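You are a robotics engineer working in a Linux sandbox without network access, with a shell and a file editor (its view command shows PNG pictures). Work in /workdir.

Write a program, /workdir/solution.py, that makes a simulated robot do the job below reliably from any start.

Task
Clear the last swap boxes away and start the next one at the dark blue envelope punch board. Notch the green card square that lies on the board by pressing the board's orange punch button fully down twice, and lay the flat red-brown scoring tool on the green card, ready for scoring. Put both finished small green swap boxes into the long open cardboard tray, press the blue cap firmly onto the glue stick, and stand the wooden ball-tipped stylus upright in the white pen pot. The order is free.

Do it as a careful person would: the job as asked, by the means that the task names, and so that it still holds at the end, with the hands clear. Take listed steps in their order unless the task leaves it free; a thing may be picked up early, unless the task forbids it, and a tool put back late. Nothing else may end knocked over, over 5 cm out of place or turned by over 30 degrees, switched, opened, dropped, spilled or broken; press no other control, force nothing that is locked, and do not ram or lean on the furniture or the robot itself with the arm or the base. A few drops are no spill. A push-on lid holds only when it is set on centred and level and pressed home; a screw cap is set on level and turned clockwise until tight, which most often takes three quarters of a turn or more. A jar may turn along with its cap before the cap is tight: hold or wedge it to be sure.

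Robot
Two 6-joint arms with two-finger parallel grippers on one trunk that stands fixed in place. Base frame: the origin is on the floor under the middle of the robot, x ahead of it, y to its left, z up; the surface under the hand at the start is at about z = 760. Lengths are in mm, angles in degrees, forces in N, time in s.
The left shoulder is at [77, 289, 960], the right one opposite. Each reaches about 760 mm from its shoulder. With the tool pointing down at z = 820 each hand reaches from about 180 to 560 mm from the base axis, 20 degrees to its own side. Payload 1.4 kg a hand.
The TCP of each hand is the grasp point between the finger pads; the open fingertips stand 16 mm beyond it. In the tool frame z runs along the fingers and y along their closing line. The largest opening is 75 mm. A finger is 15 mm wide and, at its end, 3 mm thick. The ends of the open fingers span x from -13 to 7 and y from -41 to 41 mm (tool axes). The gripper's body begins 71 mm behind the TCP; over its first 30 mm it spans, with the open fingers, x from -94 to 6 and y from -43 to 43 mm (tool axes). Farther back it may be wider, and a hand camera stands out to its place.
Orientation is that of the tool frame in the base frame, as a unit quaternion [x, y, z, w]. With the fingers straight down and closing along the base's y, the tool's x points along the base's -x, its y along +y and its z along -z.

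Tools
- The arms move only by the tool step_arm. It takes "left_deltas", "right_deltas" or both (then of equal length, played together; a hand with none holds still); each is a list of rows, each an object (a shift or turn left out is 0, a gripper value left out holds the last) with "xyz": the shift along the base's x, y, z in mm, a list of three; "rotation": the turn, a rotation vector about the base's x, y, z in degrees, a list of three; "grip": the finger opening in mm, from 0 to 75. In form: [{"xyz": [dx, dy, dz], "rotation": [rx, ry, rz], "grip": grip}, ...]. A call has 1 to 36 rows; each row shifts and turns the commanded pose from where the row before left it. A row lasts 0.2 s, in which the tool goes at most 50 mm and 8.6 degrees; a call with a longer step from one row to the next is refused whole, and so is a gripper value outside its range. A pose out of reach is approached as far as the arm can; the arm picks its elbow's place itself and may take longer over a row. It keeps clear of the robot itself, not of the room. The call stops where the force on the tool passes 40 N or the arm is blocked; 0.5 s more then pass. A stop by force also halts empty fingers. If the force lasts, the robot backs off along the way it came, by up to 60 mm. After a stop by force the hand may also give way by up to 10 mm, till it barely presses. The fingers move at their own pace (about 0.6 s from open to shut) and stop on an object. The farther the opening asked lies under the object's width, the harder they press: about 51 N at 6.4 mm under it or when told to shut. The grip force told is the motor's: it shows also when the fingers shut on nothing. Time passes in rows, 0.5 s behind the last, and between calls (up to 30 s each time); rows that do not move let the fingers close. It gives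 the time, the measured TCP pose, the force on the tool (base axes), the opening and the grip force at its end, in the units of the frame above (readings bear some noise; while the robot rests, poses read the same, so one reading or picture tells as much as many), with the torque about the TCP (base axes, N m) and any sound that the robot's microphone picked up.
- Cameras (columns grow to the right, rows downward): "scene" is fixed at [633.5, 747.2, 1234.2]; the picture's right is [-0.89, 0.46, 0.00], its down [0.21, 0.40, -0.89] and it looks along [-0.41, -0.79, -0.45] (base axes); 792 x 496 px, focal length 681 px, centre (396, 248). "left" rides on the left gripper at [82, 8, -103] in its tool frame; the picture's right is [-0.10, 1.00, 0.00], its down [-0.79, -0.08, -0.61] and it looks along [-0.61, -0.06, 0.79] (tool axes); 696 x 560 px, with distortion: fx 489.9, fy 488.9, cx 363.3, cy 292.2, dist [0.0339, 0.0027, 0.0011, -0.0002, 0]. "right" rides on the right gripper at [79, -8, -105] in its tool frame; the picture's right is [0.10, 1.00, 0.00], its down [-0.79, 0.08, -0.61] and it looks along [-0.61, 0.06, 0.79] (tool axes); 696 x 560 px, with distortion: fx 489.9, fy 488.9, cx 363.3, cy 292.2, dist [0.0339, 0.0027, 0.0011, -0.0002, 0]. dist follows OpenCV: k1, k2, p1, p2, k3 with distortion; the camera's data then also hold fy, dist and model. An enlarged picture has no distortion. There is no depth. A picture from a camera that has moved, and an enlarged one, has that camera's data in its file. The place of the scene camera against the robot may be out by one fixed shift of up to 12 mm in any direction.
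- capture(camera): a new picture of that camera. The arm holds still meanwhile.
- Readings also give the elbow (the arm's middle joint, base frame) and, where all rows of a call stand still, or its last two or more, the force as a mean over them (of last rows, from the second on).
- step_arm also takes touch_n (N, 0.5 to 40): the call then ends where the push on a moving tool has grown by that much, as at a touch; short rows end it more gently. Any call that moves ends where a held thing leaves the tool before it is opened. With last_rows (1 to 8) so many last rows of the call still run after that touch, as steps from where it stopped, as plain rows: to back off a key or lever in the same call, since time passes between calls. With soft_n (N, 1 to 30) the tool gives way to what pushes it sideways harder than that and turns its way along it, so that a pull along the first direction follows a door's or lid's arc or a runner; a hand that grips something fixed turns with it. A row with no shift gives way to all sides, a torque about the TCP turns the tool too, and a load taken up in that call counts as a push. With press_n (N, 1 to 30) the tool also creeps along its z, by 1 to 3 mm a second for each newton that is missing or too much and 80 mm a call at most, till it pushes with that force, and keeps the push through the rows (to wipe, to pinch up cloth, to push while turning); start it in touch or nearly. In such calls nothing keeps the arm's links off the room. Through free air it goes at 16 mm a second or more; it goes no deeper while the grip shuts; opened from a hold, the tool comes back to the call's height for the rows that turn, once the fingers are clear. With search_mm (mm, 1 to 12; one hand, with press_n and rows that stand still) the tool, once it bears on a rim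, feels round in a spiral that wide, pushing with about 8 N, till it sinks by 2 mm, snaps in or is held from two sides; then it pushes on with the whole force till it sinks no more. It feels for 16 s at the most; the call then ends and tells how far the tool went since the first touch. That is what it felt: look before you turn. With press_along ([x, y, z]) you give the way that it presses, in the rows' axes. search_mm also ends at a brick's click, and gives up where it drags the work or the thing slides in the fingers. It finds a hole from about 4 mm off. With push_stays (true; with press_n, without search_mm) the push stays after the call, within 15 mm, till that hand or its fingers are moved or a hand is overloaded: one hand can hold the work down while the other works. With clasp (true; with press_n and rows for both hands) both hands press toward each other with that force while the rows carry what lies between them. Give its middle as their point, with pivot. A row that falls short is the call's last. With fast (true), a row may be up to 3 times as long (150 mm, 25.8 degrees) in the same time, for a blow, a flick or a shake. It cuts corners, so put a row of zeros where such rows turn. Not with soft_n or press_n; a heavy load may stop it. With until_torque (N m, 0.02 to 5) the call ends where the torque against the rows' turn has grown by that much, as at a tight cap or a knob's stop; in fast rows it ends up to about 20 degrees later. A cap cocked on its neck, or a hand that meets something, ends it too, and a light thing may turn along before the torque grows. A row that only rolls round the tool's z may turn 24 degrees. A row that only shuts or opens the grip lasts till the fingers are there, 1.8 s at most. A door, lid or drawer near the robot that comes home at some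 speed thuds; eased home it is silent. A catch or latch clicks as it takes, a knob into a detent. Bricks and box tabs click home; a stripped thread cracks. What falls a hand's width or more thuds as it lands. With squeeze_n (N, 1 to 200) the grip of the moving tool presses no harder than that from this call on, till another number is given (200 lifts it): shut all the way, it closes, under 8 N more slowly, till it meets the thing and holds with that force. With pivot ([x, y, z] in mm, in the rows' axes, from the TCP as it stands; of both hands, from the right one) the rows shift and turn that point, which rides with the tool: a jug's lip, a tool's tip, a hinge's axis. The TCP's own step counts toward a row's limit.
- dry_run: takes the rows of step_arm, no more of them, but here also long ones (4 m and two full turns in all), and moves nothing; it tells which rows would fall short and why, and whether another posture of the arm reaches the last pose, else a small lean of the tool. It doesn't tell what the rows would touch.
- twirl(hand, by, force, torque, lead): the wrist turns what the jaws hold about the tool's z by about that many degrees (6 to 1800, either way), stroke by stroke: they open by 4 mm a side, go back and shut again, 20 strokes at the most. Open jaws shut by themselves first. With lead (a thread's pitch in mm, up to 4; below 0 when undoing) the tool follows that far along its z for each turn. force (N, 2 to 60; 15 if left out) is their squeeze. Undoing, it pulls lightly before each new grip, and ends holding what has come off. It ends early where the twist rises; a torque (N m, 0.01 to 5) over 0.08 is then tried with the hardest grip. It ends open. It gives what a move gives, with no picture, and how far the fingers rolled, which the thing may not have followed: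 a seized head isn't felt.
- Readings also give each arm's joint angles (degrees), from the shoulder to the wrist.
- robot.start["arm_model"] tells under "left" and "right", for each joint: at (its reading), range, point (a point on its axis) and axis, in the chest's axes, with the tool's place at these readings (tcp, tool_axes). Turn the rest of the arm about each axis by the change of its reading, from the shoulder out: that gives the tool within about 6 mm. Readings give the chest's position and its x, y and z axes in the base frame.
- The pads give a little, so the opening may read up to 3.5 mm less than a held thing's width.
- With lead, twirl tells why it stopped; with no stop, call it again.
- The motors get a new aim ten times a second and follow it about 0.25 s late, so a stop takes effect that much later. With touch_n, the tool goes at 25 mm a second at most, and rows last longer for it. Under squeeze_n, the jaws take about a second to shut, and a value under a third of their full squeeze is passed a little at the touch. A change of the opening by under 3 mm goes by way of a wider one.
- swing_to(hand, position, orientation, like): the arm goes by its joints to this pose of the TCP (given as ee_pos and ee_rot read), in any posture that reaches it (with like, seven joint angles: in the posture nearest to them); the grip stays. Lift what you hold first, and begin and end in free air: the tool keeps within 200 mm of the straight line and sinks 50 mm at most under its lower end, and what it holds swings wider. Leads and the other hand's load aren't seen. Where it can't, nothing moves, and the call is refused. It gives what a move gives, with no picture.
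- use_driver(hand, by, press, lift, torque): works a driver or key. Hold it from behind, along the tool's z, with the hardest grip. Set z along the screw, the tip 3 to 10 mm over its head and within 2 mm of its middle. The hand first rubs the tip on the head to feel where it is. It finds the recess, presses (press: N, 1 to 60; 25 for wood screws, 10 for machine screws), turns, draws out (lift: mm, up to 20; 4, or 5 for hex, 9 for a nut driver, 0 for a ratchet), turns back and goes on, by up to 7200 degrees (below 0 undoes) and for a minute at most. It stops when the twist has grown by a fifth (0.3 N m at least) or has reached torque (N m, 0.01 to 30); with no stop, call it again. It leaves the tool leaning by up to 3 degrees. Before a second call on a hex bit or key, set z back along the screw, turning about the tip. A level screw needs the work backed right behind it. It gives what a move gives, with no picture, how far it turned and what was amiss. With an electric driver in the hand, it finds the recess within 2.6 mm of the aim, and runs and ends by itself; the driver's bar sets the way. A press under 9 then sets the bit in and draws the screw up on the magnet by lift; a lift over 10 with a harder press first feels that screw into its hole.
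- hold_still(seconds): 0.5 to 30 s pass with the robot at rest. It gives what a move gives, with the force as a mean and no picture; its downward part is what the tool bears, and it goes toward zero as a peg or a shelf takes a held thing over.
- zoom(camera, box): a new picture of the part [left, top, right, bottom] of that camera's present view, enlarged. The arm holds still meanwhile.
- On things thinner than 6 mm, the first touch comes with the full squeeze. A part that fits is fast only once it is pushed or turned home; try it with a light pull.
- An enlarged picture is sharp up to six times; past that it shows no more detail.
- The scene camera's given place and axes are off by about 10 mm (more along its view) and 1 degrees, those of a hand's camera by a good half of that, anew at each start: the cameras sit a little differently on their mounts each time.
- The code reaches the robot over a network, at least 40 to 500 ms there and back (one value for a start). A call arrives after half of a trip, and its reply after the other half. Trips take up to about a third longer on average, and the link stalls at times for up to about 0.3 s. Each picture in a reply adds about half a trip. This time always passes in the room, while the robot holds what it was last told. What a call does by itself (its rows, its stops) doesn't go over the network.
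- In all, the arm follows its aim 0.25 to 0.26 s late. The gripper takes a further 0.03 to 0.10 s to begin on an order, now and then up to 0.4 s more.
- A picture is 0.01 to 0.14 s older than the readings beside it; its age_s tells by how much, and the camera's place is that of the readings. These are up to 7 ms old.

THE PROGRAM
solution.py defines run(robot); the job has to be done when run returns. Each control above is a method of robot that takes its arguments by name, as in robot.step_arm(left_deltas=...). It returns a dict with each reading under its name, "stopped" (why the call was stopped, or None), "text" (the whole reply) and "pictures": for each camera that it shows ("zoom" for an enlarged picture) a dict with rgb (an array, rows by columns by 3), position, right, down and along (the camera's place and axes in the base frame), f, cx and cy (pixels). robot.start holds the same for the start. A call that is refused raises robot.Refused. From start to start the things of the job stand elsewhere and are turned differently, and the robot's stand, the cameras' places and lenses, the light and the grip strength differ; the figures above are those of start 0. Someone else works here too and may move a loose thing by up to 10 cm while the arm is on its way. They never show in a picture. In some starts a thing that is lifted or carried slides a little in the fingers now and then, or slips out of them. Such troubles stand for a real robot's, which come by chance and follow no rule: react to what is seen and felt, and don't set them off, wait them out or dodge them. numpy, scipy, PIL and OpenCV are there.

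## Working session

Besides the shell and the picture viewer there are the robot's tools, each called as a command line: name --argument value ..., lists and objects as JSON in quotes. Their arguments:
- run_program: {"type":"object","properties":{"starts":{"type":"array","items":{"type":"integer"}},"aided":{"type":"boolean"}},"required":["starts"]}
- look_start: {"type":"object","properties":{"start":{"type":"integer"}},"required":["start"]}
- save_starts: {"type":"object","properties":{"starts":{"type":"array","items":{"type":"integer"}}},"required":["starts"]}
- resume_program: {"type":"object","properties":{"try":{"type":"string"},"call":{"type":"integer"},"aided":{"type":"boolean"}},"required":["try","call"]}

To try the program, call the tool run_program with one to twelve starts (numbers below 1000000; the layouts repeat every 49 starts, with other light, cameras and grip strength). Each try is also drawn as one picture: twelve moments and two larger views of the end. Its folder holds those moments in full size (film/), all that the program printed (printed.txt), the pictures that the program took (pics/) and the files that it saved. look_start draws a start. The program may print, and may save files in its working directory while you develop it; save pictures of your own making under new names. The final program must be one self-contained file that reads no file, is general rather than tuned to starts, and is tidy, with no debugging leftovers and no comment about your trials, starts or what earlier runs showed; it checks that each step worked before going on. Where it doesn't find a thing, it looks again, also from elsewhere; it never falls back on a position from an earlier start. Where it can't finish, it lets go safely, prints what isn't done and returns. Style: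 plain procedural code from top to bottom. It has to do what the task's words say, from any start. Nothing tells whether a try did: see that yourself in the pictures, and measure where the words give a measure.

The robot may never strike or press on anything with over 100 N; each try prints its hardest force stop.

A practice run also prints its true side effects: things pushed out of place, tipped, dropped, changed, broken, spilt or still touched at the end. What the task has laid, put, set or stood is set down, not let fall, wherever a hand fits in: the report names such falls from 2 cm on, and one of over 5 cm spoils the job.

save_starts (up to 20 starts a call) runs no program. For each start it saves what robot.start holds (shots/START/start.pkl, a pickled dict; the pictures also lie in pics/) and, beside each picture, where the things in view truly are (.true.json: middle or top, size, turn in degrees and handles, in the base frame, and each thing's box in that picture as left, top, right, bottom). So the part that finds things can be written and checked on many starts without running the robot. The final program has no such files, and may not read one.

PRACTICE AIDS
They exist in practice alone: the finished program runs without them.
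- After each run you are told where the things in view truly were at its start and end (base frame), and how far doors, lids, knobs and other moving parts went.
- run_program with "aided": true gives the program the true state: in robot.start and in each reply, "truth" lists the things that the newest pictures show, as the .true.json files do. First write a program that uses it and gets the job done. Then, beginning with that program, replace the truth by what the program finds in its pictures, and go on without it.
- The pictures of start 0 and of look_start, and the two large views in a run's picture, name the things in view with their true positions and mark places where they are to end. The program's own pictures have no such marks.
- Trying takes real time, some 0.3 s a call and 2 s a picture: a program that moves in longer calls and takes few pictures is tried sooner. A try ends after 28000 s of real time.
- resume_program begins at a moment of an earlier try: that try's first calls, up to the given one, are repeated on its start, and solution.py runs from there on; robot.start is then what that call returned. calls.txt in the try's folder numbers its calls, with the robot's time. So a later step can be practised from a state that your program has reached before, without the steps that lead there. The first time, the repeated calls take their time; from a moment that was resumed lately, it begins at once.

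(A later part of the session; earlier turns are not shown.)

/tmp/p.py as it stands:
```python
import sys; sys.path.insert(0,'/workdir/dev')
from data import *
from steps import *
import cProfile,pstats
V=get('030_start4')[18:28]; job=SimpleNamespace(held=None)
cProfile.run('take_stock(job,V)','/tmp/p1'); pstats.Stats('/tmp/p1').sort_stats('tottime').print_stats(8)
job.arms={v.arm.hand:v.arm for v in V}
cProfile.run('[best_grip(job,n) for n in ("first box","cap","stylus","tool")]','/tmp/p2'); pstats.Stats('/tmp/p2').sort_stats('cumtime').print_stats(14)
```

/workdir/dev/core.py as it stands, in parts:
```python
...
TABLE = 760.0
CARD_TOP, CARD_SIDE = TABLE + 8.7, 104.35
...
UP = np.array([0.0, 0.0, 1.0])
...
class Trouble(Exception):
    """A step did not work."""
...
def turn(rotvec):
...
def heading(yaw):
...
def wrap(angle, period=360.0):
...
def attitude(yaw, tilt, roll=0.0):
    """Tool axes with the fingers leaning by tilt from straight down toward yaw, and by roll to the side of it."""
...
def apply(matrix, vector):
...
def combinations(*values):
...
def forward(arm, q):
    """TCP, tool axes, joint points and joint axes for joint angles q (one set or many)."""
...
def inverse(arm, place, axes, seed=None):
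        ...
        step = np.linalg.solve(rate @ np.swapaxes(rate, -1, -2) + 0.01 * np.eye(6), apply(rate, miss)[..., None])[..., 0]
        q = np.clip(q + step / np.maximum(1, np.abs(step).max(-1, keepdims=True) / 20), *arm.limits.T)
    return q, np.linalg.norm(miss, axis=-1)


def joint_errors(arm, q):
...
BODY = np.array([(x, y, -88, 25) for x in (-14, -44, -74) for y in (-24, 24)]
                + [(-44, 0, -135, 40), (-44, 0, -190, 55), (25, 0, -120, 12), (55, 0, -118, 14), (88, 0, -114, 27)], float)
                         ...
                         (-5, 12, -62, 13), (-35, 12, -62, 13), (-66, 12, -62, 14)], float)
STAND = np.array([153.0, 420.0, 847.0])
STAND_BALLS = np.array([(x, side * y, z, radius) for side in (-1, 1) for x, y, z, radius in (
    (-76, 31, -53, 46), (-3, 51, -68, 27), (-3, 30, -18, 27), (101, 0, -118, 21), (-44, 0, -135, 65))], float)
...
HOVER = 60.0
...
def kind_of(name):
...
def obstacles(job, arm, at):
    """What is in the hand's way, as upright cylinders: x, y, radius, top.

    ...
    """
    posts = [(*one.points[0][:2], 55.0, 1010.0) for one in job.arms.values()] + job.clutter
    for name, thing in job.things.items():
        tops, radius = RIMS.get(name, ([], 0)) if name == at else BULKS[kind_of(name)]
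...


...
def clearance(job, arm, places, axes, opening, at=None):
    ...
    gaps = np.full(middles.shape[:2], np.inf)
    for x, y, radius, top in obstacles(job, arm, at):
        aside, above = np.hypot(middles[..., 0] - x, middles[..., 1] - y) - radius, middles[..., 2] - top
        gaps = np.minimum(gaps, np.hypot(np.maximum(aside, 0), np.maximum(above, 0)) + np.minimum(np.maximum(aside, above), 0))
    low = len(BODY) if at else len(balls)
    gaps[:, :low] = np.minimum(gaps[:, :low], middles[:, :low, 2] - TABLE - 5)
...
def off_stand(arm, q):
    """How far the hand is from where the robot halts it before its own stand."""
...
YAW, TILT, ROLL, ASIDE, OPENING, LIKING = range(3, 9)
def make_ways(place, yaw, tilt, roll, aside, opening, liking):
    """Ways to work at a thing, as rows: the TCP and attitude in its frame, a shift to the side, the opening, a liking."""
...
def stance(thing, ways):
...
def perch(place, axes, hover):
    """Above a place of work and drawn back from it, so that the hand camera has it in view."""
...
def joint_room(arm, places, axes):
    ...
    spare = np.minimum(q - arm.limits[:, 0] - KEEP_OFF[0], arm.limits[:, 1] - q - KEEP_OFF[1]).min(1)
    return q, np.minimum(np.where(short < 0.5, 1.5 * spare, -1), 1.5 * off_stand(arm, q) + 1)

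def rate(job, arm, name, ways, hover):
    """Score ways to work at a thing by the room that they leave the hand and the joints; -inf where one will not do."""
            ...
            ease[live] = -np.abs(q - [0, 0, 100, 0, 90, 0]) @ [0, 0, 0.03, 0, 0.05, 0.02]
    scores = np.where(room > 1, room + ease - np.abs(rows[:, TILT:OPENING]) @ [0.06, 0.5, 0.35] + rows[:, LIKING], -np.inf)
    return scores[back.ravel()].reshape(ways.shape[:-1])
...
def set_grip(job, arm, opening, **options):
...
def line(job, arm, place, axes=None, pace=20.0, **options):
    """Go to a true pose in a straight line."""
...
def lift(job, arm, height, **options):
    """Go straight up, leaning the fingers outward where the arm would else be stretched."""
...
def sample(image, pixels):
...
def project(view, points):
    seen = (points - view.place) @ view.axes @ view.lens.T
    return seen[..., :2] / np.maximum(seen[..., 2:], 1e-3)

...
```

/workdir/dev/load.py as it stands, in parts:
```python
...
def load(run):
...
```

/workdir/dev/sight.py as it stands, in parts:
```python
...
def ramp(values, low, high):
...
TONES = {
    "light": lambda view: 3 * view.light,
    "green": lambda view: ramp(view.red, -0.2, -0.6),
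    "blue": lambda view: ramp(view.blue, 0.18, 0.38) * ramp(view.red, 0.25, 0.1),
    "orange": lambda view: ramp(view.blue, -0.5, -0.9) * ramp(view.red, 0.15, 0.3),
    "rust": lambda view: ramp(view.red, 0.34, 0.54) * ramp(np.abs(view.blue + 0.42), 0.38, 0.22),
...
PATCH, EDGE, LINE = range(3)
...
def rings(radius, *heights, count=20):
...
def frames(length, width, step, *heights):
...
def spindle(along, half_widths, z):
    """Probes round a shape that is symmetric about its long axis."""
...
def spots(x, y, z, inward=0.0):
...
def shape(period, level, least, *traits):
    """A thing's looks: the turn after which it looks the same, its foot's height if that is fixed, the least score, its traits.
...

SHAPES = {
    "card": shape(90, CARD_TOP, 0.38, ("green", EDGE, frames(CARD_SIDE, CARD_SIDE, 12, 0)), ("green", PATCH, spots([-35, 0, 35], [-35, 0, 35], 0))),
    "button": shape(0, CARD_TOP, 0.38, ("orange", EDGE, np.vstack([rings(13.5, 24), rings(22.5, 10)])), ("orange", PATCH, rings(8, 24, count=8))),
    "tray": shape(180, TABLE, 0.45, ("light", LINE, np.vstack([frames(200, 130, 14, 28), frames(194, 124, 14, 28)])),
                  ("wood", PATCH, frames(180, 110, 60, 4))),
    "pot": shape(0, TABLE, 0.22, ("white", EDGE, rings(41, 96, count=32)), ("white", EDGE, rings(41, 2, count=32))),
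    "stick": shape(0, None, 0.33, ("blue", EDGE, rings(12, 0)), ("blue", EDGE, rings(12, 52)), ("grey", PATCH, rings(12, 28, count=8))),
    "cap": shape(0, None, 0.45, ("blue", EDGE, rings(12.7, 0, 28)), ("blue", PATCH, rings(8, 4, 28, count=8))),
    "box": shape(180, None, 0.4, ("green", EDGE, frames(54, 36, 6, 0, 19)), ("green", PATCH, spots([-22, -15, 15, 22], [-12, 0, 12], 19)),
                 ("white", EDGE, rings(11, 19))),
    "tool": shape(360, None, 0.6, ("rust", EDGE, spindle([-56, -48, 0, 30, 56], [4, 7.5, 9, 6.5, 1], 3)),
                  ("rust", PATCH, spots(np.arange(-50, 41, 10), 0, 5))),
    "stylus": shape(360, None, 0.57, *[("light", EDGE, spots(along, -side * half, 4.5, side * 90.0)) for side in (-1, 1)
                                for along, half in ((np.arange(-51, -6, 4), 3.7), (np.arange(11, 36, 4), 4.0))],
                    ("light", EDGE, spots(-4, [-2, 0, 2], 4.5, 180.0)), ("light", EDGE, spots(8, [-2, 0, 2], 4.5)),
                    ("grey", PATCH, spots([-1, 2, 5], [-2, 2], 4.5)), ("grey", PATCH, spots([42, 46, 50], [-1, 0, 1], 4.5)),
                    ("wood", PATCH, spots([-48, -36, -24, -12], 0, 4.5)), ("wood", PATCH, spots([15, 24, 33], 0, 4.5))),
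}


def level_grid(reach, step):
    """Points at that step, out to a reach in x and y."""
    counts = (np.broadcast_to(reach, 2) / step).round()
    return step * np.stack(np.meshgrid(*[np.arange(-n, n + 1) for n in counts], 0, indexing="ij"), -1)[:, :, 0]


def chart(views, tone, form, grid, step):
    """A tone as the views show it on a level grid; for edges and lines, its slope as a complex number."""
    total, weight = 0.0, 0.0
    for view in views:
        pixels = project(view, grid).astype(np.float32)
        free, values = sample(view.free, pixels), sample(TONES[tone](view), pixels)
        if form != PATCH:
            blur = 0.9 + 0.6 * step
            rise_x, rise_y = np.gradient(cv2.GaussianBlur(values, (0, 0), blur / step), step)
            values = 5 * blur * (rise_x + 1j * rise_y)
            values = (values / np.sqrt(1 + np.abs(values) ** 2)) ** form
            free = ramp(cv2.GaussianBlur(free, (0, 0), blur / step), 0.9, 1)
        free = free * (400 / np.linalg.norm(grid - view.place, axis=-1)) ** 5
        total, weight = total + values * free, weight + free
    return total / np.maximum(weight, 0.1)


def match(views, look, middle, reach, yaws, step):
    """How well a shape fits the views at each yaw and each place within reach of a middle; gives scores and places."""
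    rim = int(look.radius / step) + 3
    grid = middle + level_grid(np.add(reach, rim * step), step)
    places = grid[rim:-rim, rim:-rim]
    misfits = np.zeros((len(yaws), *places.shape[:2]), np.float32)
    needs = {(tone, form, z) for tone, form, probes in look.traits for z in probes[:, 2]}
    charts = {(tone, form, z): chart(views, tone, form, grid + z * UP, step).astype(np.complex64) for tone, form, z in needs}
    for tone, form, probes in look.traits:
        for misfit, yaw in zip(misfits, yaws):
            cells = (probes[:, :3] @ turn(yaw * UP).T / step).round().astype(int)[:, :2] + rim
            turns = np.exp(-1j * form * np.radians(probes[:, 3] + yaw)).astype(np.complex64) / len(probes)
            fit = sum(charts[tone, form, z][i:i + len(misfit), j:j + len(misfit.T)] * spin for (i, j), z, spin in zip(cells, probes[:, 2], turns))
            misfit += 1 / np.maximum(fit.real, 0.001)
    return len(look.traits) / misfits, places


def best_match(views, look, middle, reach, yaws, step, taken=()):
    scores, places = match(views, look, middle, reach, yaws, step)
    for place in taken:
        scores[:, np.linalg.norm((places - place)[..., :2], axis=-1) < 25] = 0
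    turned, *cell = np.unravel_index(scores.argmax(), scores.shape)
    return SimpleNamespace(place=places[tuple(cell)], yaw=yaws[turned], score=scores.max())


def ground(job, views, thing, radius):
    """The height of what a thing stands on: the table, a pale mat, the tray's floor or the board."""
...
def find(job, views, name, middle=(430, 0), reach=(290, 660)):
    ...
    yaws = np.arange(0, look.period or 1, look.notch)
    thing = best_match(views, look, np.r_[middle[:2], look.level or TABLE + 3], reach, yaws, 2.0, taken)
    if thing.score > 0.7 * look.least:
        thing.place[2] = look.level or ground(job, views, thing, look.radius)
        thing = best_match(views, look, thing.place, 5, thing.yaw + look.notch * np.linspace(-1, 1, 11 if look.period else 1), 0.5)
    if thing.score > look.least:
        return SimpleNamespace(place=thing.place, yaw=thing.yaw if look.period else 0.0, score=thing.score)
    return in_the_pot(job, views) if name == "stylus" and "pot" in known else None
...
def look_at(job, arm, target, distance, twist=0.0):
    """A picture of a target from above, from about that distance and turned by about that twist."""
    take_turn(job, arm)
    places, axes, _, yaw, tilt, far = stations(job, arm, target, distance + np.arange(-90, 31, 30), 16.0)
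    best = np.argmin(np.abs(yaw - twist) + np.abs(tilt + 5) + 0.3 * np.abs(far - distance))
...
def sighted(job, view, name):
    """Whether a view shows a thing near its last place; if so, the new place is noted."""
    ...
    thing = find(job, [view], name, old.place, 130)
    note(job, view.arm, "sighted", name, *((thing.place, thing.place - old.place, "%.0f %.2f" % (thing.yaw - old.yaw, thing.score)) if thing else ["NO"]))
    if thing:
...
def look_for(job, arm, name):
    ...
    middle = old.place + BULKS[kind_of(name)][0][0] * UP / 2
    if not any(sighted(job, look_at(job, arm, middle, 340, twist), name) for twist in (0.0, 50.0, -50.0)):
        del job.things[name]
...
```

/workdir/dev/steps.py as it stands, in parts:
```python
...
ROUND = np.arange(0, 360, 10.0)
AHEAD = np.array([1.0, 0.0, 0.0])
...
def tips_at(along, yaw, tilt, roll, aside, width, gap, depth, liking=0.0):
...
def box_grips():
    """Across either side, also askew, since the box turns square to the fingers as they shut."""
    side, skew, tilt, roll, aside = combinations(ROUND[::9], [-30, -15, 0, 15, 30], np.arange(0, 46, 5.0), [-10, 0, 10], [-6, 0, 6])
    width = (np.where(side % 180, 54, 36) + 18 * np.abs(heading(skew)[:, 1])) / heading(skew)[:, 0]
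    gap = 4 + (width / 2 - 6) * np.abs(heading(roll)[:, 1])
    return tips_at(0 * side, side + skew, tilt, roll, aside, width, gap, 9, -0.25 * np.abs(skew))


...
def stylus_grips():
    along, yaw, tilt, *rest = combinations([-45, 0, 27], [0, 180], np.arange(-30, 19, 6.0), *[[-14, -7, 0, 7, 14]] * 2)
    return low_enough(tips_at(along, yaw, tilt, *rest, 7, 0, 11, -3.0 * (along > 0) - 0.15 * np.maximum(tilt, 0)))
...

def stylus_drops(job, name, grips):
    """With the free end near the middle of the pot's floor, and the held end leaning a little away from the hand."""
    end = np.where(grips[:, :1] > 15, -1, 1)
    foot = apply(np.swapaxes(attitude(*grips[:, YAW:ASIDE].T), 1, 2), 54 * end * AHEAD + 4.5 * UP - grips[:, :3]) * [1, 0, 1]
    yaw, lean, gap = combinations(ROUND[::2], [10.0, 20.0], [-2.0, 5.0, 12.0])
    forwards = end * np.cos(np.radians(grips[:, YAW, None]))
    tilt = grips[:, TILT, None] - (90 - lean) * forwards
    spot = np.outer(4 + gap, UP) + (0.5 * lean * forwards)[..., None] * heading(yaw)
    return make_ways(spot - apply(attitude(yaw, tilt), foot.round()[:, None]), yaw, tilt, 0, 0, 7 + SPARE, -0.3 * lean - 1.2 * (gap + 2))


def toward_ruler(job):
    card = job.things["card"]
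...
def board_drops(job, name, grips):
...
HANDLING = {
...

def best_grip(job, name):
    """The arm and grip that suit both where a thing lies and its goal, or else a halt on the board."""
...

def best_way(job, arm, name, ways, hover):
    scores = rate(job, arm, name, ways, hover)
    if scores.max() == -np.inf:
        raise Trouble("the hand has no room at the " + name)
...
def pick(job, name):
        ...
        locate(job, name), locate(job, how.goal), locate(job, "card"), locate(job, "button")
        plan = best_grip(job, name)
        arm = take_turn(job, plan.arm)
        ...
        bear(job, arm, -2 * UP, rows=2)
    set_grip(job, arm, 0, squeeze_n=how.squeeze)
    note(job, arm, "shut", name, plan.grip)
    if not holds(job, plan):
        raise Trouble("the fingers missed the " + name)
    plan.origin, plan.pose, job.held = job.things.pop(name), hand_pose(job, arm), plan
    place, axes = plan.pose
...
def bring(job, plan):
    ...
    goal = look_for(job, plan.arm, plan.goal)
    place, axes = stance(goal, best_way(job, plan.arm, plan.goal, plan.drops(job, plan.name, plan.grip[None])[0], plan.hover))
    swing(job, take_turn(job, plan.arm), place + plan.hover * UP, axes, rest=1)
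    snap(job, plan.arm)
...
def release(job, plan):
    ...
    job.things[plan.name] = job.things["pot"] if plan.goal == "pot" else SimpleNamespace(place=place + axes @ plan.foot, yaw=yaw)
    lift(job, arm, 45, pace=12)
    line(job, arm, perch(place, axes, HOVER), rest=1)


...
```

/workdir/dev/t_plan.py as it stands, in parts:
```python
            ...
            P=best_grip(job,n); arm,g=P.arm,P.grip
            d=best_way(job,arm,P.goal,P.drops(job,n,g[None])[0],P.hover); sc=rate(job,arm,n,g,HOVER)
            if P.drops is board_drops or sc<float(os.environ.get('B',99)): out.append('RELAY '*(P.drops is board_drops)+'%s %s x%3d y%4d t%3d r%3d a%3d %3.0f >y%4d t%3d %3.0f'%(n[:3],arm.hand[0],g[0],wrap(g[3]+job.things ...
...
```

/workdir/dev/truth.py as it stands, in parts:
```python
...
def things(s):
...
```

```bash
cd /workdir && python - <<'EOF'
def rep(a,b,n=1):
    global s
    assert s.count(a)==n,(a,s.count(a)); s=s.replace(a,b)
s=open('dev/sight.py').read()
a=s.index('def chart('); b=s.index('def ground(')
s=s[:a]+'''def chart(views, tone, form, grid, step):
    """A tone as the views show it on a level grid; for edges and lines, its slope as a complex number."""
    total, weight = np.zeros(grid.shape[:2], np.complex64), np.zeros(grid.shape[:2], np.float32)
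    for view in views:
        shown = np.nonzero(sample(view.free, project(view, grid[::8, ::8])))
        if len(shown[0]) == 0:
            continue
        part = tuple(slice(max(0, 8 * cells.min() - 10), 8 * cells.max() + 11) for cells in shown)
        pixels = project(view, grid[part]).astype(np.float32)
        free, values = sample(view.free, pixels), sample(TONES[tone](view), pixels)
        if form != PATCH:
            blur = 0.9 + 0.6 * step
            rise_x, rise_y = np.gradient(5 * blur * cv2.GaussianBlur(values, (0, 0), blur / step), step)
            values = ((rise_x + 1j * rise_y) / np.sqrt(1 + rise_x ** 2 + rise_y ** 2)) ** form
            free = ramp(cv2.GaussianBlur(free, (0, 0), blur / step), 0.9, 1)
        free *= (400 ** 2 / sum((grid[part][..., k] - view.place[k]) ** 2 for k in range(3)).astype(np.float32)) ** 2.5
        total[part] += values * free
        weight[part] += free
    return (total if form != PATCH else total.real) / np.maximum(weight, 0.1)


def best_match(views, look, middle, reach, yaws, step, taken=()):
    """The place within reach of a middle, and the yaw, at which a shape fits the views best; its score is the traits' harmonic mean."""
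    rim = int(look.radius / step) + 3
    grid = middle + level_grid(np.add(reach, rim * step), step)
    allowed = np.pad(np.ones(np.subtract(grid.shape[:2], 2 * rim), bool), rim)
    for place in taken:
        allowed &= np.linalg.norm((grid - place)[..., :2], axis=-1) > 25
    needs = {(tone, form, z) for tone, form, probes in look.traits for z in probes[:, 2]}
    charts = {(tone, form, z): chart(views, tone, form, grid + z * UP, step) for tone, form, z in needs}
    best = SimpleNamespace(place=middle, yaw=0.0, score=0.1)
    for yaw in yaws:
        cells, misfit = np.flatnonzero(allowed), 0.0
        for tone, form, probes in look.traits:
            shifts = (probes[:, :3] @ turn(yaw * UP).T / step).round().astype(int) @ [grid.shape[1], 1, 0]
            spins = np.exp(-1j * form * np.radians(probes[:, 3] + yaw)).tolist()
            fit = sum(charts[tone, form, z].take(cells + shift) * spin for shift, z, spin in zip(shifts, probes[:, 2], spins))
            misfit = misfit + len(probes) / np.maximum(fit.real, 0.001) / len(look.traits)
            cells, misfit = cells[misfit < 1 / best.score], misfit[misfit < 1 / best.score]
        if len(cells):
            best = SimpleNamespace(place=grid.reshape(-1, 3)[cells[misfit.argmin()]], yaw=yaw, score=1 / misfit.min())
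    return best


'''+s[b:]
a=s.index('SHAPES = {'); b=s.index('def level_grid')
s=s[:a]+'''SHAPES = {
    "card": shape(90, CARD_TOP, 0.38,
                  ("green", PATCH, spots([-35, 0, 35], [-35, 0, 35], 0)),
                  ("green", EDGE, frames(CARD_SIDE, CARD_SIDE, 12, 0))),
    "button": shape(0, CARD_TOP, 0.38,
                    ("orange", PATCH, rings(8, 24, count=8)),
                    ("orange", EDGE, np.vstack([rings(13.5, 24), rings(22.5, 10)]))),
    "tray": shape(180, TABLE, 0.45,
                  ("wood", PATCH, frames(180, 110, 60, 4)),
                  ("light", LINE, np.vstack([frames(200, 130, 14, 28), frames(194, 124, 14, 28)]))),
    "pot": shape(0, TABLE, 0.22,
                 ("white", EDGE, rings(41, 96, count=32)),
                 ("white", EDGE, rings(41, 2, count=32))),
    "stick": shape(0, None, 0.33,
                   ("blue", EDGE, rings(12, 0)),
                   ("blue", EDGE, rings(12, 52)),
                   ("grey", PATCH, rings(12, 28, count=8))),
    "cap": shape(0, None, 0.45,
                 ("blue", PATCH, rings(8, 4, 28, count=8)),
                 ("blue", EDGE, rings(12.7, 0, 28))),
    "box": shape(180, None, 0.4,
                 ("green", PATCH, spots([-22, -15, 15, 22], [-12, 0, 12], 19)),
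                 ("green", EDGE, frames(54, 36, 6, 0, 19)),
                 ("white", EDGE, rings(11, 19))),
    "tool": shape(360, None, 0.6,
                  ("rust", PATCH, spots(np.arange(-50, 41, 10), 0, 5)),
                  ("rust", EDGE, spindle([-56, -48, 0, 30, 56], [4, 7.5, 9, 6.5, 1], 3))),
    "stylus": shape(360, None, 0.57,
                    ("wood", PATCH, spots([15, 24, 33], 0, 4.5)),
                    ("grey", PATCH, spots([-1, 2, 5], [-2, 2], 4.5)),
                    ("grey", PATCH, spots([42, 46, 50], [-1, 0, 1], 4.5)),
                    ("wood", PATCH, spots([-48, -36, -24, -12], 0, 4.5)),
                    ("light", EDGE, spots(-4, [-2, 0, 2], 4.5, 180.0)),
                    ("light", EDGE, spots(8, [-2, 0, 2], 4.5)),
                    *[("light", EDGE, spots(along, -side * half, 4.5, side * 90.0)) for side in (-1, 1)
                      for along, half in ((np.arange(-51, -6, 4), 3.7), (np.arange(11, 36, 4), 4.0))]),
}


'''+s[b:]
rep('''    thing = best_match(views, look, np.r_[middle[:2], look.level or TABLE + 3], reach, yaws, 2.0, taken)
    if thing.score > 0.7 * look.least:
''','''    thing = best_match(views, look, np.r_[middle[:2], look.level or TABLE + 3], reach, yaws, 2.0, taken)
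    least = look.least * (0.75 if np.linalg.norm(thing.place[:2] - middle[:2]) < 10 else 1)
    if thing.score > 0.7 * least:
''')
rep("    if thing.score > look.least:\n","    if thing.score > least:\n")
open('dev/sight.py','w').write(s)

s=open('dev/core.py').read()
rep('''    seen = (points - view.place) @ view.axes @ view.lens.T
''','''    seen = (points - view.place) @ (view.axes @ view.lens.T)
''')
rep('''        q = np.clip(q + step / np.maximum(1, np.abs(step).max(-1, keepdims=True) / 20), *arm.limits.T)
''','''        q = np.clip(q + step / np.maximum(1, np.abs(step).max(-1, keepdims=True) / 20), *arm.limits.T)
        if np.abs(step).max() < 0.001:
            break
''')
rep('''    for x, y, radius, top in obstacles(job, arm, at):
        aside, above = np.hypot(middles[..., 0] - x, middles[..., 1] - y) - radius, middles[..., 2] - top
        gaps = np.minimum(gaps, np.hypot(np.maximum(aside, 0), np.maximum(above, 0)) + np.minimum(np.maximum(aside, above), 0))
''','''    xs, ys, zs = np.moveaxis(middles, -1, 0).copy()
    for x, y, radius, top in obstacles(job, arm, at):
        near = (np.abs(xs - x) < radius + 90) & (np.abs(ys - y) < radius + 90) & (zs < top + 90)
        aside, above = np.hypot(xs[near] - x, ys[near] - y) - radius, zs[near] - top
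        gaps[near] = np.minimum(gaps[near], np.hypot(aside.clip(0), above.clip(0)) + np.maximum(aside, above).clip(None, 0))
''')
rep('''    posts = [(*one.points[0][:2], 55.0, 1010.0) for one in job.arms.values()] + job.clutter
''','''    posts = [MAST] + [(*one.points[0][:2], 55.0, 1010.0) for one in job.arms.values()] + job.clutter
''')
rep("STAND = np.array([153.0, 420.0, 847.0])\n","STAND, MAST = np.array([153.0, 420.0, 847.0]), (0.0, 0.0, 50.0, 2000.0)\n")
rep('''    scores = np.where(room > 1, room + ease -''','''    scores = np.where(room > 1, np.minimum(room, 5 + 0.4 * room) + ease -''')
open('dev/core.py','w').write(s)
EOF
python /tmp/p.py | grep -v "^$" | cut -c1-150; cat > /tmp/q.py <<'EOF'
import sys; sys.path.insert(0,'/workdir/dev')
from steps import *
import pickle
np.set_printoptions(precision=1,suppress=True,linewidth=200)
job=pickle.load(open('/workdir/ds/job_031_start34.pk','rb')); a=job.arms['left']
for q in ([68.3,48.6,80.7,30.8,80.8,-24.6],[68.6,48.3,80.1,31.5,81.1,-24.2]):
    q=np.array([q]); print(off_stand(a,q)); pl,ax,pts,_=forward(a,q); print(pl,pts[0])
print([a.points[0] for a in job.arms.values()],a.limits)
job=pickle.load(open('/workdir/ds/job_031_start31.pk','rb'))
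for h,q in (('left',[80.0,6.3,108.5,73.2,106.8,101.9]),('right',[84.9,11.8,102.5,55.7,112.5,62.3])):
    a=job.arms[h]; q=np.array([q]); pl,ax,pts,_=forward(a,q); print(off_stand(a,q),pl,pts[0],pl+BODY[:,:3]@ax[0].T)
EOF
python /tmp/q.py
```

```text
Mon Dec 21 23:06:19 2026    /tmp/p1
         121019 function calls in 16.031 seconds
   Ordered by: internal time
   List reduced from 145 to 8 due to restriction <8>
   ncalls  tottime  percall  cumtime  percall filename:lineno(function)
    27523    4.545    0.000    4.545    0.000 {method 'take' of 'numpy.ndarray' objects}
    28901    2.981    0.000    7.526    0.000 /workdir/dev/sight.py:140(<genexpr>)
     1400    1.600    0.001    1.600    0.001 /workdir/dev/core.py:520(project)
     1968    1.569    0.001    9.482    0.005 {built-in method builtins.sum}
       81    0.898    0.011    5.918    0.073 /workdir/dev/sight.py:104(chart)
     1990    0.873    0.000    0.873    0.000 {remap}
       21    0.805    0.038   15.575    0.742 /workdir/dev/sight.py:125(best_match)
     1290    0.555    0.000    0.844    0.001 /workdir/dev/sight.py:6(ramp)
Mon Dec 21 23:06:29 2026    /tmp/p2
         338841 function calls in 10.228 seconds
   Ordered by: cumulative time
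   List reduced from 190 to 14 due to restriction <14>
   ncalls  tottime  percall  cumtime  percall filename:lineno(function)
        1    0.000    0.000   10.228   10.228 {built-in method builtins.exec}
        1    0.000    0.000   10.228   10.228 <string>:1(<module>)
        4    0.001    0.000   10.228    2.557 /workdir/dev/steps.py:114(best_grip)
       20    0.012    0.001   10.196    0.510 /workdir/dev/core.py:267(rate)
       53    0.007    0.000    8.454    0.160 /workdir/dev/core.py:260(joint_room)
       53    0.010    0.000    8.229    0.155 /workdir/dev/core.py:158(joints_for)
      106    1.209    0.011    8.045    0.076 /workdir/dev/core.py:104(inverse)
     1119    3.102    0.003    3.958    0.004 /workdir/dev/core.py:93(forward)
     1013    1.099    0.001    1.723    0.002 /workdir/dev/core.py:26(rotvec)
       20    1.332    0.067    1.576    0.079 /workdir/dev/core.py:214(clearance)
     6999    0.578    0.000    0.578    0.000 /workdir/dev/core.py:22(turn)
[1.8]
[[ 233.4 -158.4  785.5]] [[  60.1  300.1  919.1]
 [  67.4  281.5  960. ]
 [ 140.6   97.5 1134.5]
 [ 224.8 -113.9 1025.8]
 [ 247.9 -171.9  969.6]
 [ 233.3 -150.4  923.5]]
[2.3]
[[ 232.1 -160.5  790.2]] [[  60.1  300.1  919.1]
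 [  67.3  281.5  960. ]
 [ 139.2   98.  1135.5]
 [ 222.9 -115.5 1030.4]
 [ 245.7 -173.8  974.5]
 [ 231.5 -152.3  928.2]]
[array([  60.1, -299.9,  919.1]), array([ 60.1, 300.1, 919.1])] [[-148.  173.]
 [ -88.  118.]
 [   2.  175.]
 [ -88.   88.]
 [   2.  178.]
 [-118.  118.]]
[71.3] [[113.8  34.1 929.6]] [[  60.   300.1  919.2]
 [  63.4  280.4  960.1]
 [  68.5  251.9 1222.5]
 [ 111.4    8.  1174.2]
 [ 116.4  -20.3 1095.3]
 [ 118.9   24.6 1067.5]] [[ 112.     0.4 1015.5]
 [  94.5   44.9 1019.2]
 [ 138.8   10.1 1024.7]
 [ 121.4   54.7 1028.5]
 [ 165.7   19.9 1034. ]
 [ 148.2   64.4 1037.7]
 [ 117.8   23.9 1071.2]
 [ 103.4   13.9 1123.3]
 [  60.1    4.2 1035.6]
 [  33.8   -5.2 1024.5]
 [   5.3  -15.2 1010.5]]
[73.] [[118.1  40.2 930. ]] [[  60.  -299.9  919.2]
 [  61.7 -280.   960.1]
 [  66.5 -226.2 1218.5]
 [  88.5   20.8 1172.4]
 [  93.2   72.4 1106.4]
 [ 103.7   38.  1067.4]] [[ 103.5   11.2 1016.4]
 [  86.8   56.2 1015.3]
 [ 129.    20.9 1028.8]
 [ 112.3   65.9 1027.8]
 [ 154.5   30.7 1041.2]
 [ 137.9   75.7 1040.2]
 [ 102.1   37.5 1071. ]
 [  80.4   30.6 1121.1]
 [  49.4   17.  1028.8]
 [  24.7    7.5 1014.5]
 [  -1.8   -2.7  997.2]]
```

```bash
cd /workdir && python - <<'EOF'
def rep(a,b,n=1):
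    global s
    assert s.count(a)==n,(a,s.count(a)); s=s.replace(a,b)
s=open('dev/core.py').read()
rep("1.5 * off_stand(arm, q) + 1)","1.5 * off_stand(arm, q) - 4)")
rep("(0.0, 0.0, 50.0, 2000.0)","(0.0, 0.0, 40.0, 2000.0)")
open('dev/core.py','w').write(s)
s=open('dev/steps.py').read()
a=s.index('def stylus_drops'); b=s.index('def toward_ruler')
s=s[:a]+'''def stylus_drops(job, name, grips):
    """With the held end leaning a little away from the hand and close to the far rim, so that it stays steep."""
    end = np.where(grips[:, :1] > 15, -1, 1)
    foot = apply(np.swapaxes(attitude(*grips[:, YAW:ASIDE].T), 1, 2), 54 * end * AHEAD + 4.5 * UP - grips[:, :3]) * [1, 0, 1]
    yaw, lean, gap = combinations(ROUND[::2], [7.0, 11.0], [-1.0, 4.0, 9.0, 14.0])
    forwards = end * np.cos(np.radians(grips[:, YAW, None]))
    tilt = grips[:, TILT, None] - (90 - lean) * forwards
    spot = np.outer(4 + gap, UP) + ((1.65 * lean - 25) * forwards)[..., None] * heading(yaw)
    return make_ways(spot - apply(attitude(yaw, tilt), foot.round()[:, None]), yaw, tilt, 0, 0, 19, -0.3 * (lean - 7) - 0.7 * (gap + 1))


'''+s[b:]
rep("combinations([-45, 0, 27], [0, 180]","combinations([-41, 0, 28], [0, 180]")
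open('dev/steps.py','w').write(s)
EOF
cat > /tmp/q.py <<'EOF'
import sys; sys.path.insert(0,'/workdir/dev')
from steps import *
import pickle,glob
np.set_printoptions(precision=0,suppress=True,linewidth=200)
G=HANDLING['stylus'].grips; G=G[(G[:,ROLL]==0)&(G[:,ASIDE]==0)]
G=G[((G[:,0]<-20)&(G[:,YAW]==180))|((G[:,0]>15)&(G[:,YAW]==0))]
G=G[np.lexsort((G[:,TILT],G[:,YAW]))]; print(G[:,0],G[:,TILT])
for f in sorted(glob.glob('/workdir/ds/job_03*.pk')):
    job=pickle.load(open(f,'rb')); print(f[16:-3],job.things['pot'].place[:2])
    for h,a in job.arms.items():
        D=stylus_drops(job,'stylus',G); sc=rate(job,a,'pot',D,115); b=sc.argmax(1)
        print('  ',h[0],' '.join('%3.0f/%d'%(s,-(d[LIKING])/0.7-1) if s>-99 else '  -  ' for s,d in zip(sc.max(1),D[np.arange(len(G)),b])))
EOF
python /tmp/q.py
```

```text
[ 32.  31.  29.  28.  27.  26.  25.  24.  23. -45. -44. -42. -41. -40. -39. -38. -37. -36.] [-30. -24. -18. -12.  -6.   0.   6.  12.  18. -30. -24. -18. -12.  -6.   0.   6.  12.  18.]
030_start14 [ 439. -191.]
   l   5/-1   3/0  -1/5  -5/10 -10/15 -16/15   -     -     -     5/-1   4/-1   4/-1   3/-1  -1/5  -5/10 -16/15   -     -  
   r   5/-1   3/0  -1/5  -6/10 -11/15 -17/15   -     -     -     5/-1   4/-1   3/-1   2/-1  -2/5  -7/10 -20/15   -     -  
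030_start21 [ 440. -144.]
   l   5/-1   3/0  -1/5  -4/10 -10/15 -16/15   -     -     -     5/-1   5/-1   4/-1   3/-1  -1/5  -5/10 -17/15   -     -  
   r   5/-1   3/0  -1/5  -6/10 -11/15 -17/15   -     -     -     5/-1   4/-1   3/-1   2/-1  -2/5  -6/10 -19/15   -     -  
030_start27 [ 488. -245.]
   l   -     -     -    -8/9 -11/15 -17/15   -     -     -     -     -     -    -3/-1  -2/0  -6/10 -17/15   -     -  
   r   5/-1   3/0  -1/5  -6/10 -11/15 -17/15   -     -     -     5/-1   4/-1   3/-1   2/-1  -2/5  -6/10 -19/15   -     -  
030_start33 [ 410. -153.]
   l   5/-1   3/0  -1/5  -4/10 -10/15 -16/15   -     -     -     6/-1   5/-1   4/-1   3/-1  -1/5  -5/10 -17/15   -     -  
   r   5/-1   2/0  -2/5  -6/10 -11/15 -18/15   -     -     -     5/-1   4/-1   3/-1   2/-1  -2/5  -8/10 -20/15   -     -  
030_start34 [ 360. -178.]
   l   6/-1   4/0  -0/5  -4/10  -9/15 -16/15   -     -     -     6/-1   6/-1   5/-1   3/-1  -1/5  -5/10 -16/15   -     -  
   r   4/-1   2/0  -4/5  -9/10 -14/15 -20/15   -     -     -     5/-1   3/0   0/0  -1/0  -6/5 -12/5   -     -     -  
030_start4 [ 491. -116.]
   l   5/-1   3/0  -0/5  -4/10  -9/15 -15/15   -     -     -     6/-1   5/-1   5/-1   3/-1  -1/5  -5/10 -16/15   -     -  
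   r   5/-1   3/0  -1/5  -5/10 -10/15 -17/15   -     -     -     5/-1   4/-1   4/-1   2/-1  -2/5  -6/10 -18/15   -     -  
030_start9 [ 440. -183.]
   l   5/-1   3/0  -1/5  -4/10  -9/15 -15/15   -     -     -     5/-1   5/-1   4/-1   3/-1  -1/5  -5/10 -16/15   -     -  
   r   5/-1   3/0  -1/5  -6/10 -11/15 -17/15   -     -     -     5/-1   4/-1   3/-1   2/-1  -2/5  -6/10 -20/15   -     -  
031_start31 [ 390. -144.]
   r   4/-1   2/0  -2/5  -8/5 -13/15 -19/15   -     -     -     4/-1   3/-1   2/-1  -0/0  -4/5  -9/10   -     -     -  
   l   6/-1   4/0  -0/5  -5/10 -10/15 -16/15   -     -     -     6/-1   5/-1   4/-1   3/-1  -1/5  -6/10 -17/15   -     -  
031_start34 [ 362. -180.]
   r   4/-1   2/0  -5/5  -9/10 -14/15 -20/15   -     -     -     5/-1   3/0   0/-1  -1/0  -6/5 -12/5   -     -     -  
   l   6/-1   4/0   0/5  -4/10  -9/15 -15/15   -     -     -     6/-1   5/-1   5/-1   3/-1  -1/5  -5/10 -16/15   -     -  
```

```bash
cd /workdir && python - <<'EOF'
def rep(a,b,n=1):
    global s
    assert s.count(a)==n,(a,s.count(a)); s=s.replace(a,b)
s=open('dev/steps.py').read()
a=s.index('def best_grip'); b=s.index('def best_way')
s=s[:a]+'''def plan_for(job, name, goal, drops, hover, bonus=0.0):
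    """The arm and grip that suit best both where a thing lies and a goal; a bonus may favour some of the drops there."""
    plan = SimpleNamespace(name=name, goal=goal, drops=drops, hover=hover, bonus=bonus, score=-np.inf)
    grips = HANDLING[kind_of(name)].grips
    for arm in job.arms.values():
        scores = rate(job, arm, name, grips, HOVER)
        good = np.argsort(-scores)[:min(400, np.isfinite(scores).sum())]
        if len(good):
            scores = scores[good] + (rate(job, arm, goal, drops(job, name, grips[good]), hover) + bonus).max(1)
            if scores.max() > plan.score:
                plan.score, plan.arm, plan.grip = scores.max(), arm, grips[good[scores.argmax()]]
    return plan


def best_plan(job, name):
    """Straight to the thing's goal or, if that is awkward, first to a place on the board from which it is easier."""
    how = HANDLING[kind_of(name)]
    plan = plan_for(job, name, how.goal, how.drops, how.hover)
    if plan.score < 2:
        plain = how.grips[~how.grips[:, ROLL:OPENING].any(1)]
        onward = np.vstack([rate(job, arm, "card", board_drops(job, name, plain), HOVER)
                            + rate(job, arm, how.goal, how.drops(job, name, plain), how.hover).max(1, keepdims=True)
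                            for arm in job.arms.values()])
        plan = max(plan, plan_for(job, name, "card", board_drops, HOVER, onward.max(0) - 24), key=lambda plan: plan.score)
    if plan.score == -np.inf:
        raise Trouble("no hand has room for the " + name)
    return plan


'''+s[b:]
rep('''def best_way(job, arm, name, ways, hover):
    scores = rate(job, arm, name, ways, hover)
''','''def best_way(job, arm, name, ways, hover, bonus=0.0):
    scores = rate(job, arm, name, ways, hover) + bonus
''')
rep("plan = best_grip(job, name)","plan = best_plan(job, name)")
rep('''    place, axes = stance(goal, best_way(job, plan.arm, plan.goal, plan.drops(job, plan.name, plan.grip[None])[0], plan.hover))
''','''    drops = plan.drops(job, plan.name, plan.grip[None])[0]
    place, axes = stance(goal, best_way(job, plan.arm, plan.goal, drops, plan.hover, plan.bonus))
''')
rep('''    side, skew, tilt, roll, aside = combinations(ROUND[::9], [-30, -15, 0, 15, 30], np.arange(0, 46, 5.0), [-10, 0, 10], [-6, 0, 6])
    width = (np.where(side % 180, 54, 36) + 18 * np.abs(heading(skew)[:, 1])) / heading(skew)[:, 0]
    gap = 4 + (width / 2 - 6) * np.abs(heading(roll)[:, 1])
    return tips_at(0 * side, side + skew, tilt, roll, aside, width, gap, 9, -0.25 * np.abs(skew))
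''','''    side, skew, tilt, aside = combinations(ROUND[::9], [-30, -20, -10, 0, 10, 20, 30], np.arange(0, 49, 4.0), [-8, 0, 8])
    width = (np.where(side % 180, 54, 36) + 18 * np.abs(heading(skew)[:, 1])) / heading(skew)[:, 0]
    return tips_at(0 * side, side + skew, tilt, 0, aside, width, 3, 9, -0.25 * np.abs(skew))
''')
rep('''    set_grip(job, arm, 0, squeeze_n=how.squeeze)
''','''    set_grip(job, arm, 0, squeeze_n=how.squeeze)
    if plan.grip[ASIDE] or plan.grip[LIKING] < -4:
        set_grip(job, arm, job.now[arm.hand + "_opening"] + 8)
        set_grip(job, arm, 0)
''')
open('dev/steps.py','w').write(s)
EOF
sed -i 's/best_grip/best_plan/' dev/t_move.py dev/t_plan.py && sed -i 's/P.drops(job,n,g\[None\])\[0\],P.hover)/P.drops(job,n,g[None])[0],P.hover,P.bonus)/' dev/t_plan.py && (B=3 python dev/t_plan.py 1 $(seq 0 19) > /tmp/a.txt & B=3 python dev/t_plan.py 1 $(seq 20 38) > /tmp/b.txt; wait); cat /tmp/a.txt /tmp/b.txt
```

```text
1|sty r x 30 y -28 t-24 r  0 a  0   2 >y  20 t 55   3|13s
2|RELAY sty r x  2 y  14 t  0 r  0 a  0  10 >y  40 t  0  11|19s
3|too l x  0 y -84 t 10 r  0 a 20  -4 >y -60 t 10  10|14s
4|RELAY sty r x 31 y  37 t  6 r  0 a  0   5 >y  40 t  6  10|13s
7|RELAY sty r x-44 y  35 t  6 r  0 a  0   8 >y  40 t  6  10|14s
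8|RELAY sty r x  0 y -36 t -6 r  0 a  0  10 >y  40 t -6  10|18s
9|RELAY sty r x -5 y  95 t 18 r  0 a  0   3 >y  40 t 18   8|16s
13|RELAY sty r x-43 y  21 t  0 r  0 a  0  10 >y  40 t  0  11|16s
14|RELAY sty r x  2 y  14 t  0 r  0 a  0  10 >y  40 t  0  11|too r x -2 y-117 t-20 r  0 a  0   3 >y 120 t-20   7|19s
15|RELAY sty r x-43 y  13 t  0 r  0 a  0  10 >y  40 t  0  11|15s
16|RELAY sty r x  2 y -60 t  0 r  0 a  0   9 >y  20 t  0  10|14s
17|RELAY sty r x-45 y  31 t 12 r  0 a  0   7 >y  20 t 12   8|18s
20|RELAY sty r x-43 y  34 t  0 r  0 a  0  10 >y  20 t  0  10|14s
21|RELAY sty r x 30 y  46 t  0 r  0 a  0   5 >y  40 t  0  11|16s
26|RELAY sty r x-43 y  42 t  0 r  0 a  0  10 >y  40 t  0  10|14s
27|RELAY sty r x  2 y  -9 t  0 r  7 a  0   5 >y  40 t  0  11|15s
28|RELAY sty r x  0 y -43 t-12 r  0 a  0   9 >y  40 t-12   9|18s
30|RELAY sty r x-43 y  13 t  0 r  0 a  0  11 >y  20 t  0  11|14s
31|RELAY sty r x  2 y  25 t  0 r  0 a  0  10 >y  40 t  0  11|22s
33|RELAY sty r x 24 y  -7 t  6 r  0 a  0   4 >y  40 t  6  10|13s
34|sty r x-44 y-136 t-30 r  0 a  0  -3 >y  20 t 53   5|too r x -2 y  84 t  0 r  0 a-20   2 >y  90 t  0   9|11s
35|RELAY sty r x-43 y  12 t  0 r  0 a  0  10 >y  40 t  0  11|20s
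36|RELAY sty r x  4 y -47 t 12 r  0 a  0   7 >y  40 t 12   9|16s
38|RELAY sty r x  3 y  35 t  6 r  0 a  0   8 >y  40 t  6  10|21s
```

```bash
cd /workdir && (timeout 400 python dev/t_move.py 1 22 "first box,second box,tool" > /tmp/a.txt & timeout 400 python dev/t_move.py 2 22 "first box,second box,stylus" > /tmp/b.txt; wait); cat /tmp/a.txt /tmp/b.txt | awk '{print $1,$2,($0~/RELAY/)}' | sort | uniq -c; grep -h FAIL /tmp/a.txt /tmp/b.txt | sort; grep -h "sc-" /tmp/a.txt /tmp/b.txt | sort
```

```text
     44 fir OK 0
     44 sec OK 0
      9 sty OK 0
     13 sty OK 1
     22 too OK 0
sec OK 7 [628.5  71.5] l  y210 t44 r0 a0 sc-6 11s
sty OK 2 [ 487.4 -305.7] r RELAY y180 t6 r14 a0 sc-0 7s
sty OK 6 [ 370.  -236.6] r RELAY y180 t18 r14 a0 sc-6 6s
```

```bash
cd /workdir && python - <<'EOF'
def rep(a,b,n=1):
    global s
    assert s.count(a)==n,(a,s.count(a)); s=s.replace(a,b)
s=open('dev/steps.py').read()
rep('''    lift(job, arm, 45, pace=12)
    line(job, arm, perch(place, axes, HOVER), rest=1)
''','''    lift(job, arm, 50, pace=12)
''')
open('dev/steps.py','w').write(s)
s=open('dev/sight.py').read()
rep("distance + np.arange(-90, 31, 30), 16.0)","distance + np.arange(-90, 31, 30), 19.0 if arm.load.size else 16.0)")
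rep('''    if not any(sighted(job, look_at(job, arm, middle, 340, twist), name)''','''    distance = 330 + SHAPES[kind_of(name)].radius / 2
    if not any(sighted(job, look_at(job, arm, middle, distance, twist), name)''')
rep('"%.0f %.2f" % (thing.yaw - old.yaw, thing.score)','"%.0f %.2f" % (wrap(thing.yaw - old.yaw), thing.score)')
open('dev/sight.py','w').write(s)
EOF
python dev/t_stock.py 0 5
```

```text
6_1|car 0.82|but 0.50|tra 0.70|pot 0.41|sti 0.45|cap 0.59|fir 0.57|sec 0.54|too 0.88|sty 0.67 e6||110|20s
6_1|car 0.77|but 0.50|tra 0.72|pot 0.40|sti 0.50|fir 0.69|sec 0.64|too 0.87|INPOT|MISSING |114|16s
9_33|car 0.81|but 0.52|tra 0.72|pot 0.53|sti 0.46|cap 0.64|fir 0.58|sec 0.56|too 0.88|sty 0.75 e5||123|17s
9_33|car 0.65|but 0.50|tra 0.76|pot 0.52|sti 0.51|cap 0.61|fir 0.55|sec 0.55 dy-4|too 0.88|sty 0.75 e5||129|19s
0_27|car 0.81|but 0.53|tra 0.75 e5|pot 0.42|sti 0.50|cap 0.66|fir 0.58|sec 0.50|too 0.87|sty 0.80||88|18s
0_27|car 0.64|but 0.52|tra 0.76 e6|pot 0.42|sti 0.58|cap 0.62|fir 0.61|sec 0.61|too 0.84|INPOT||81|19s
```

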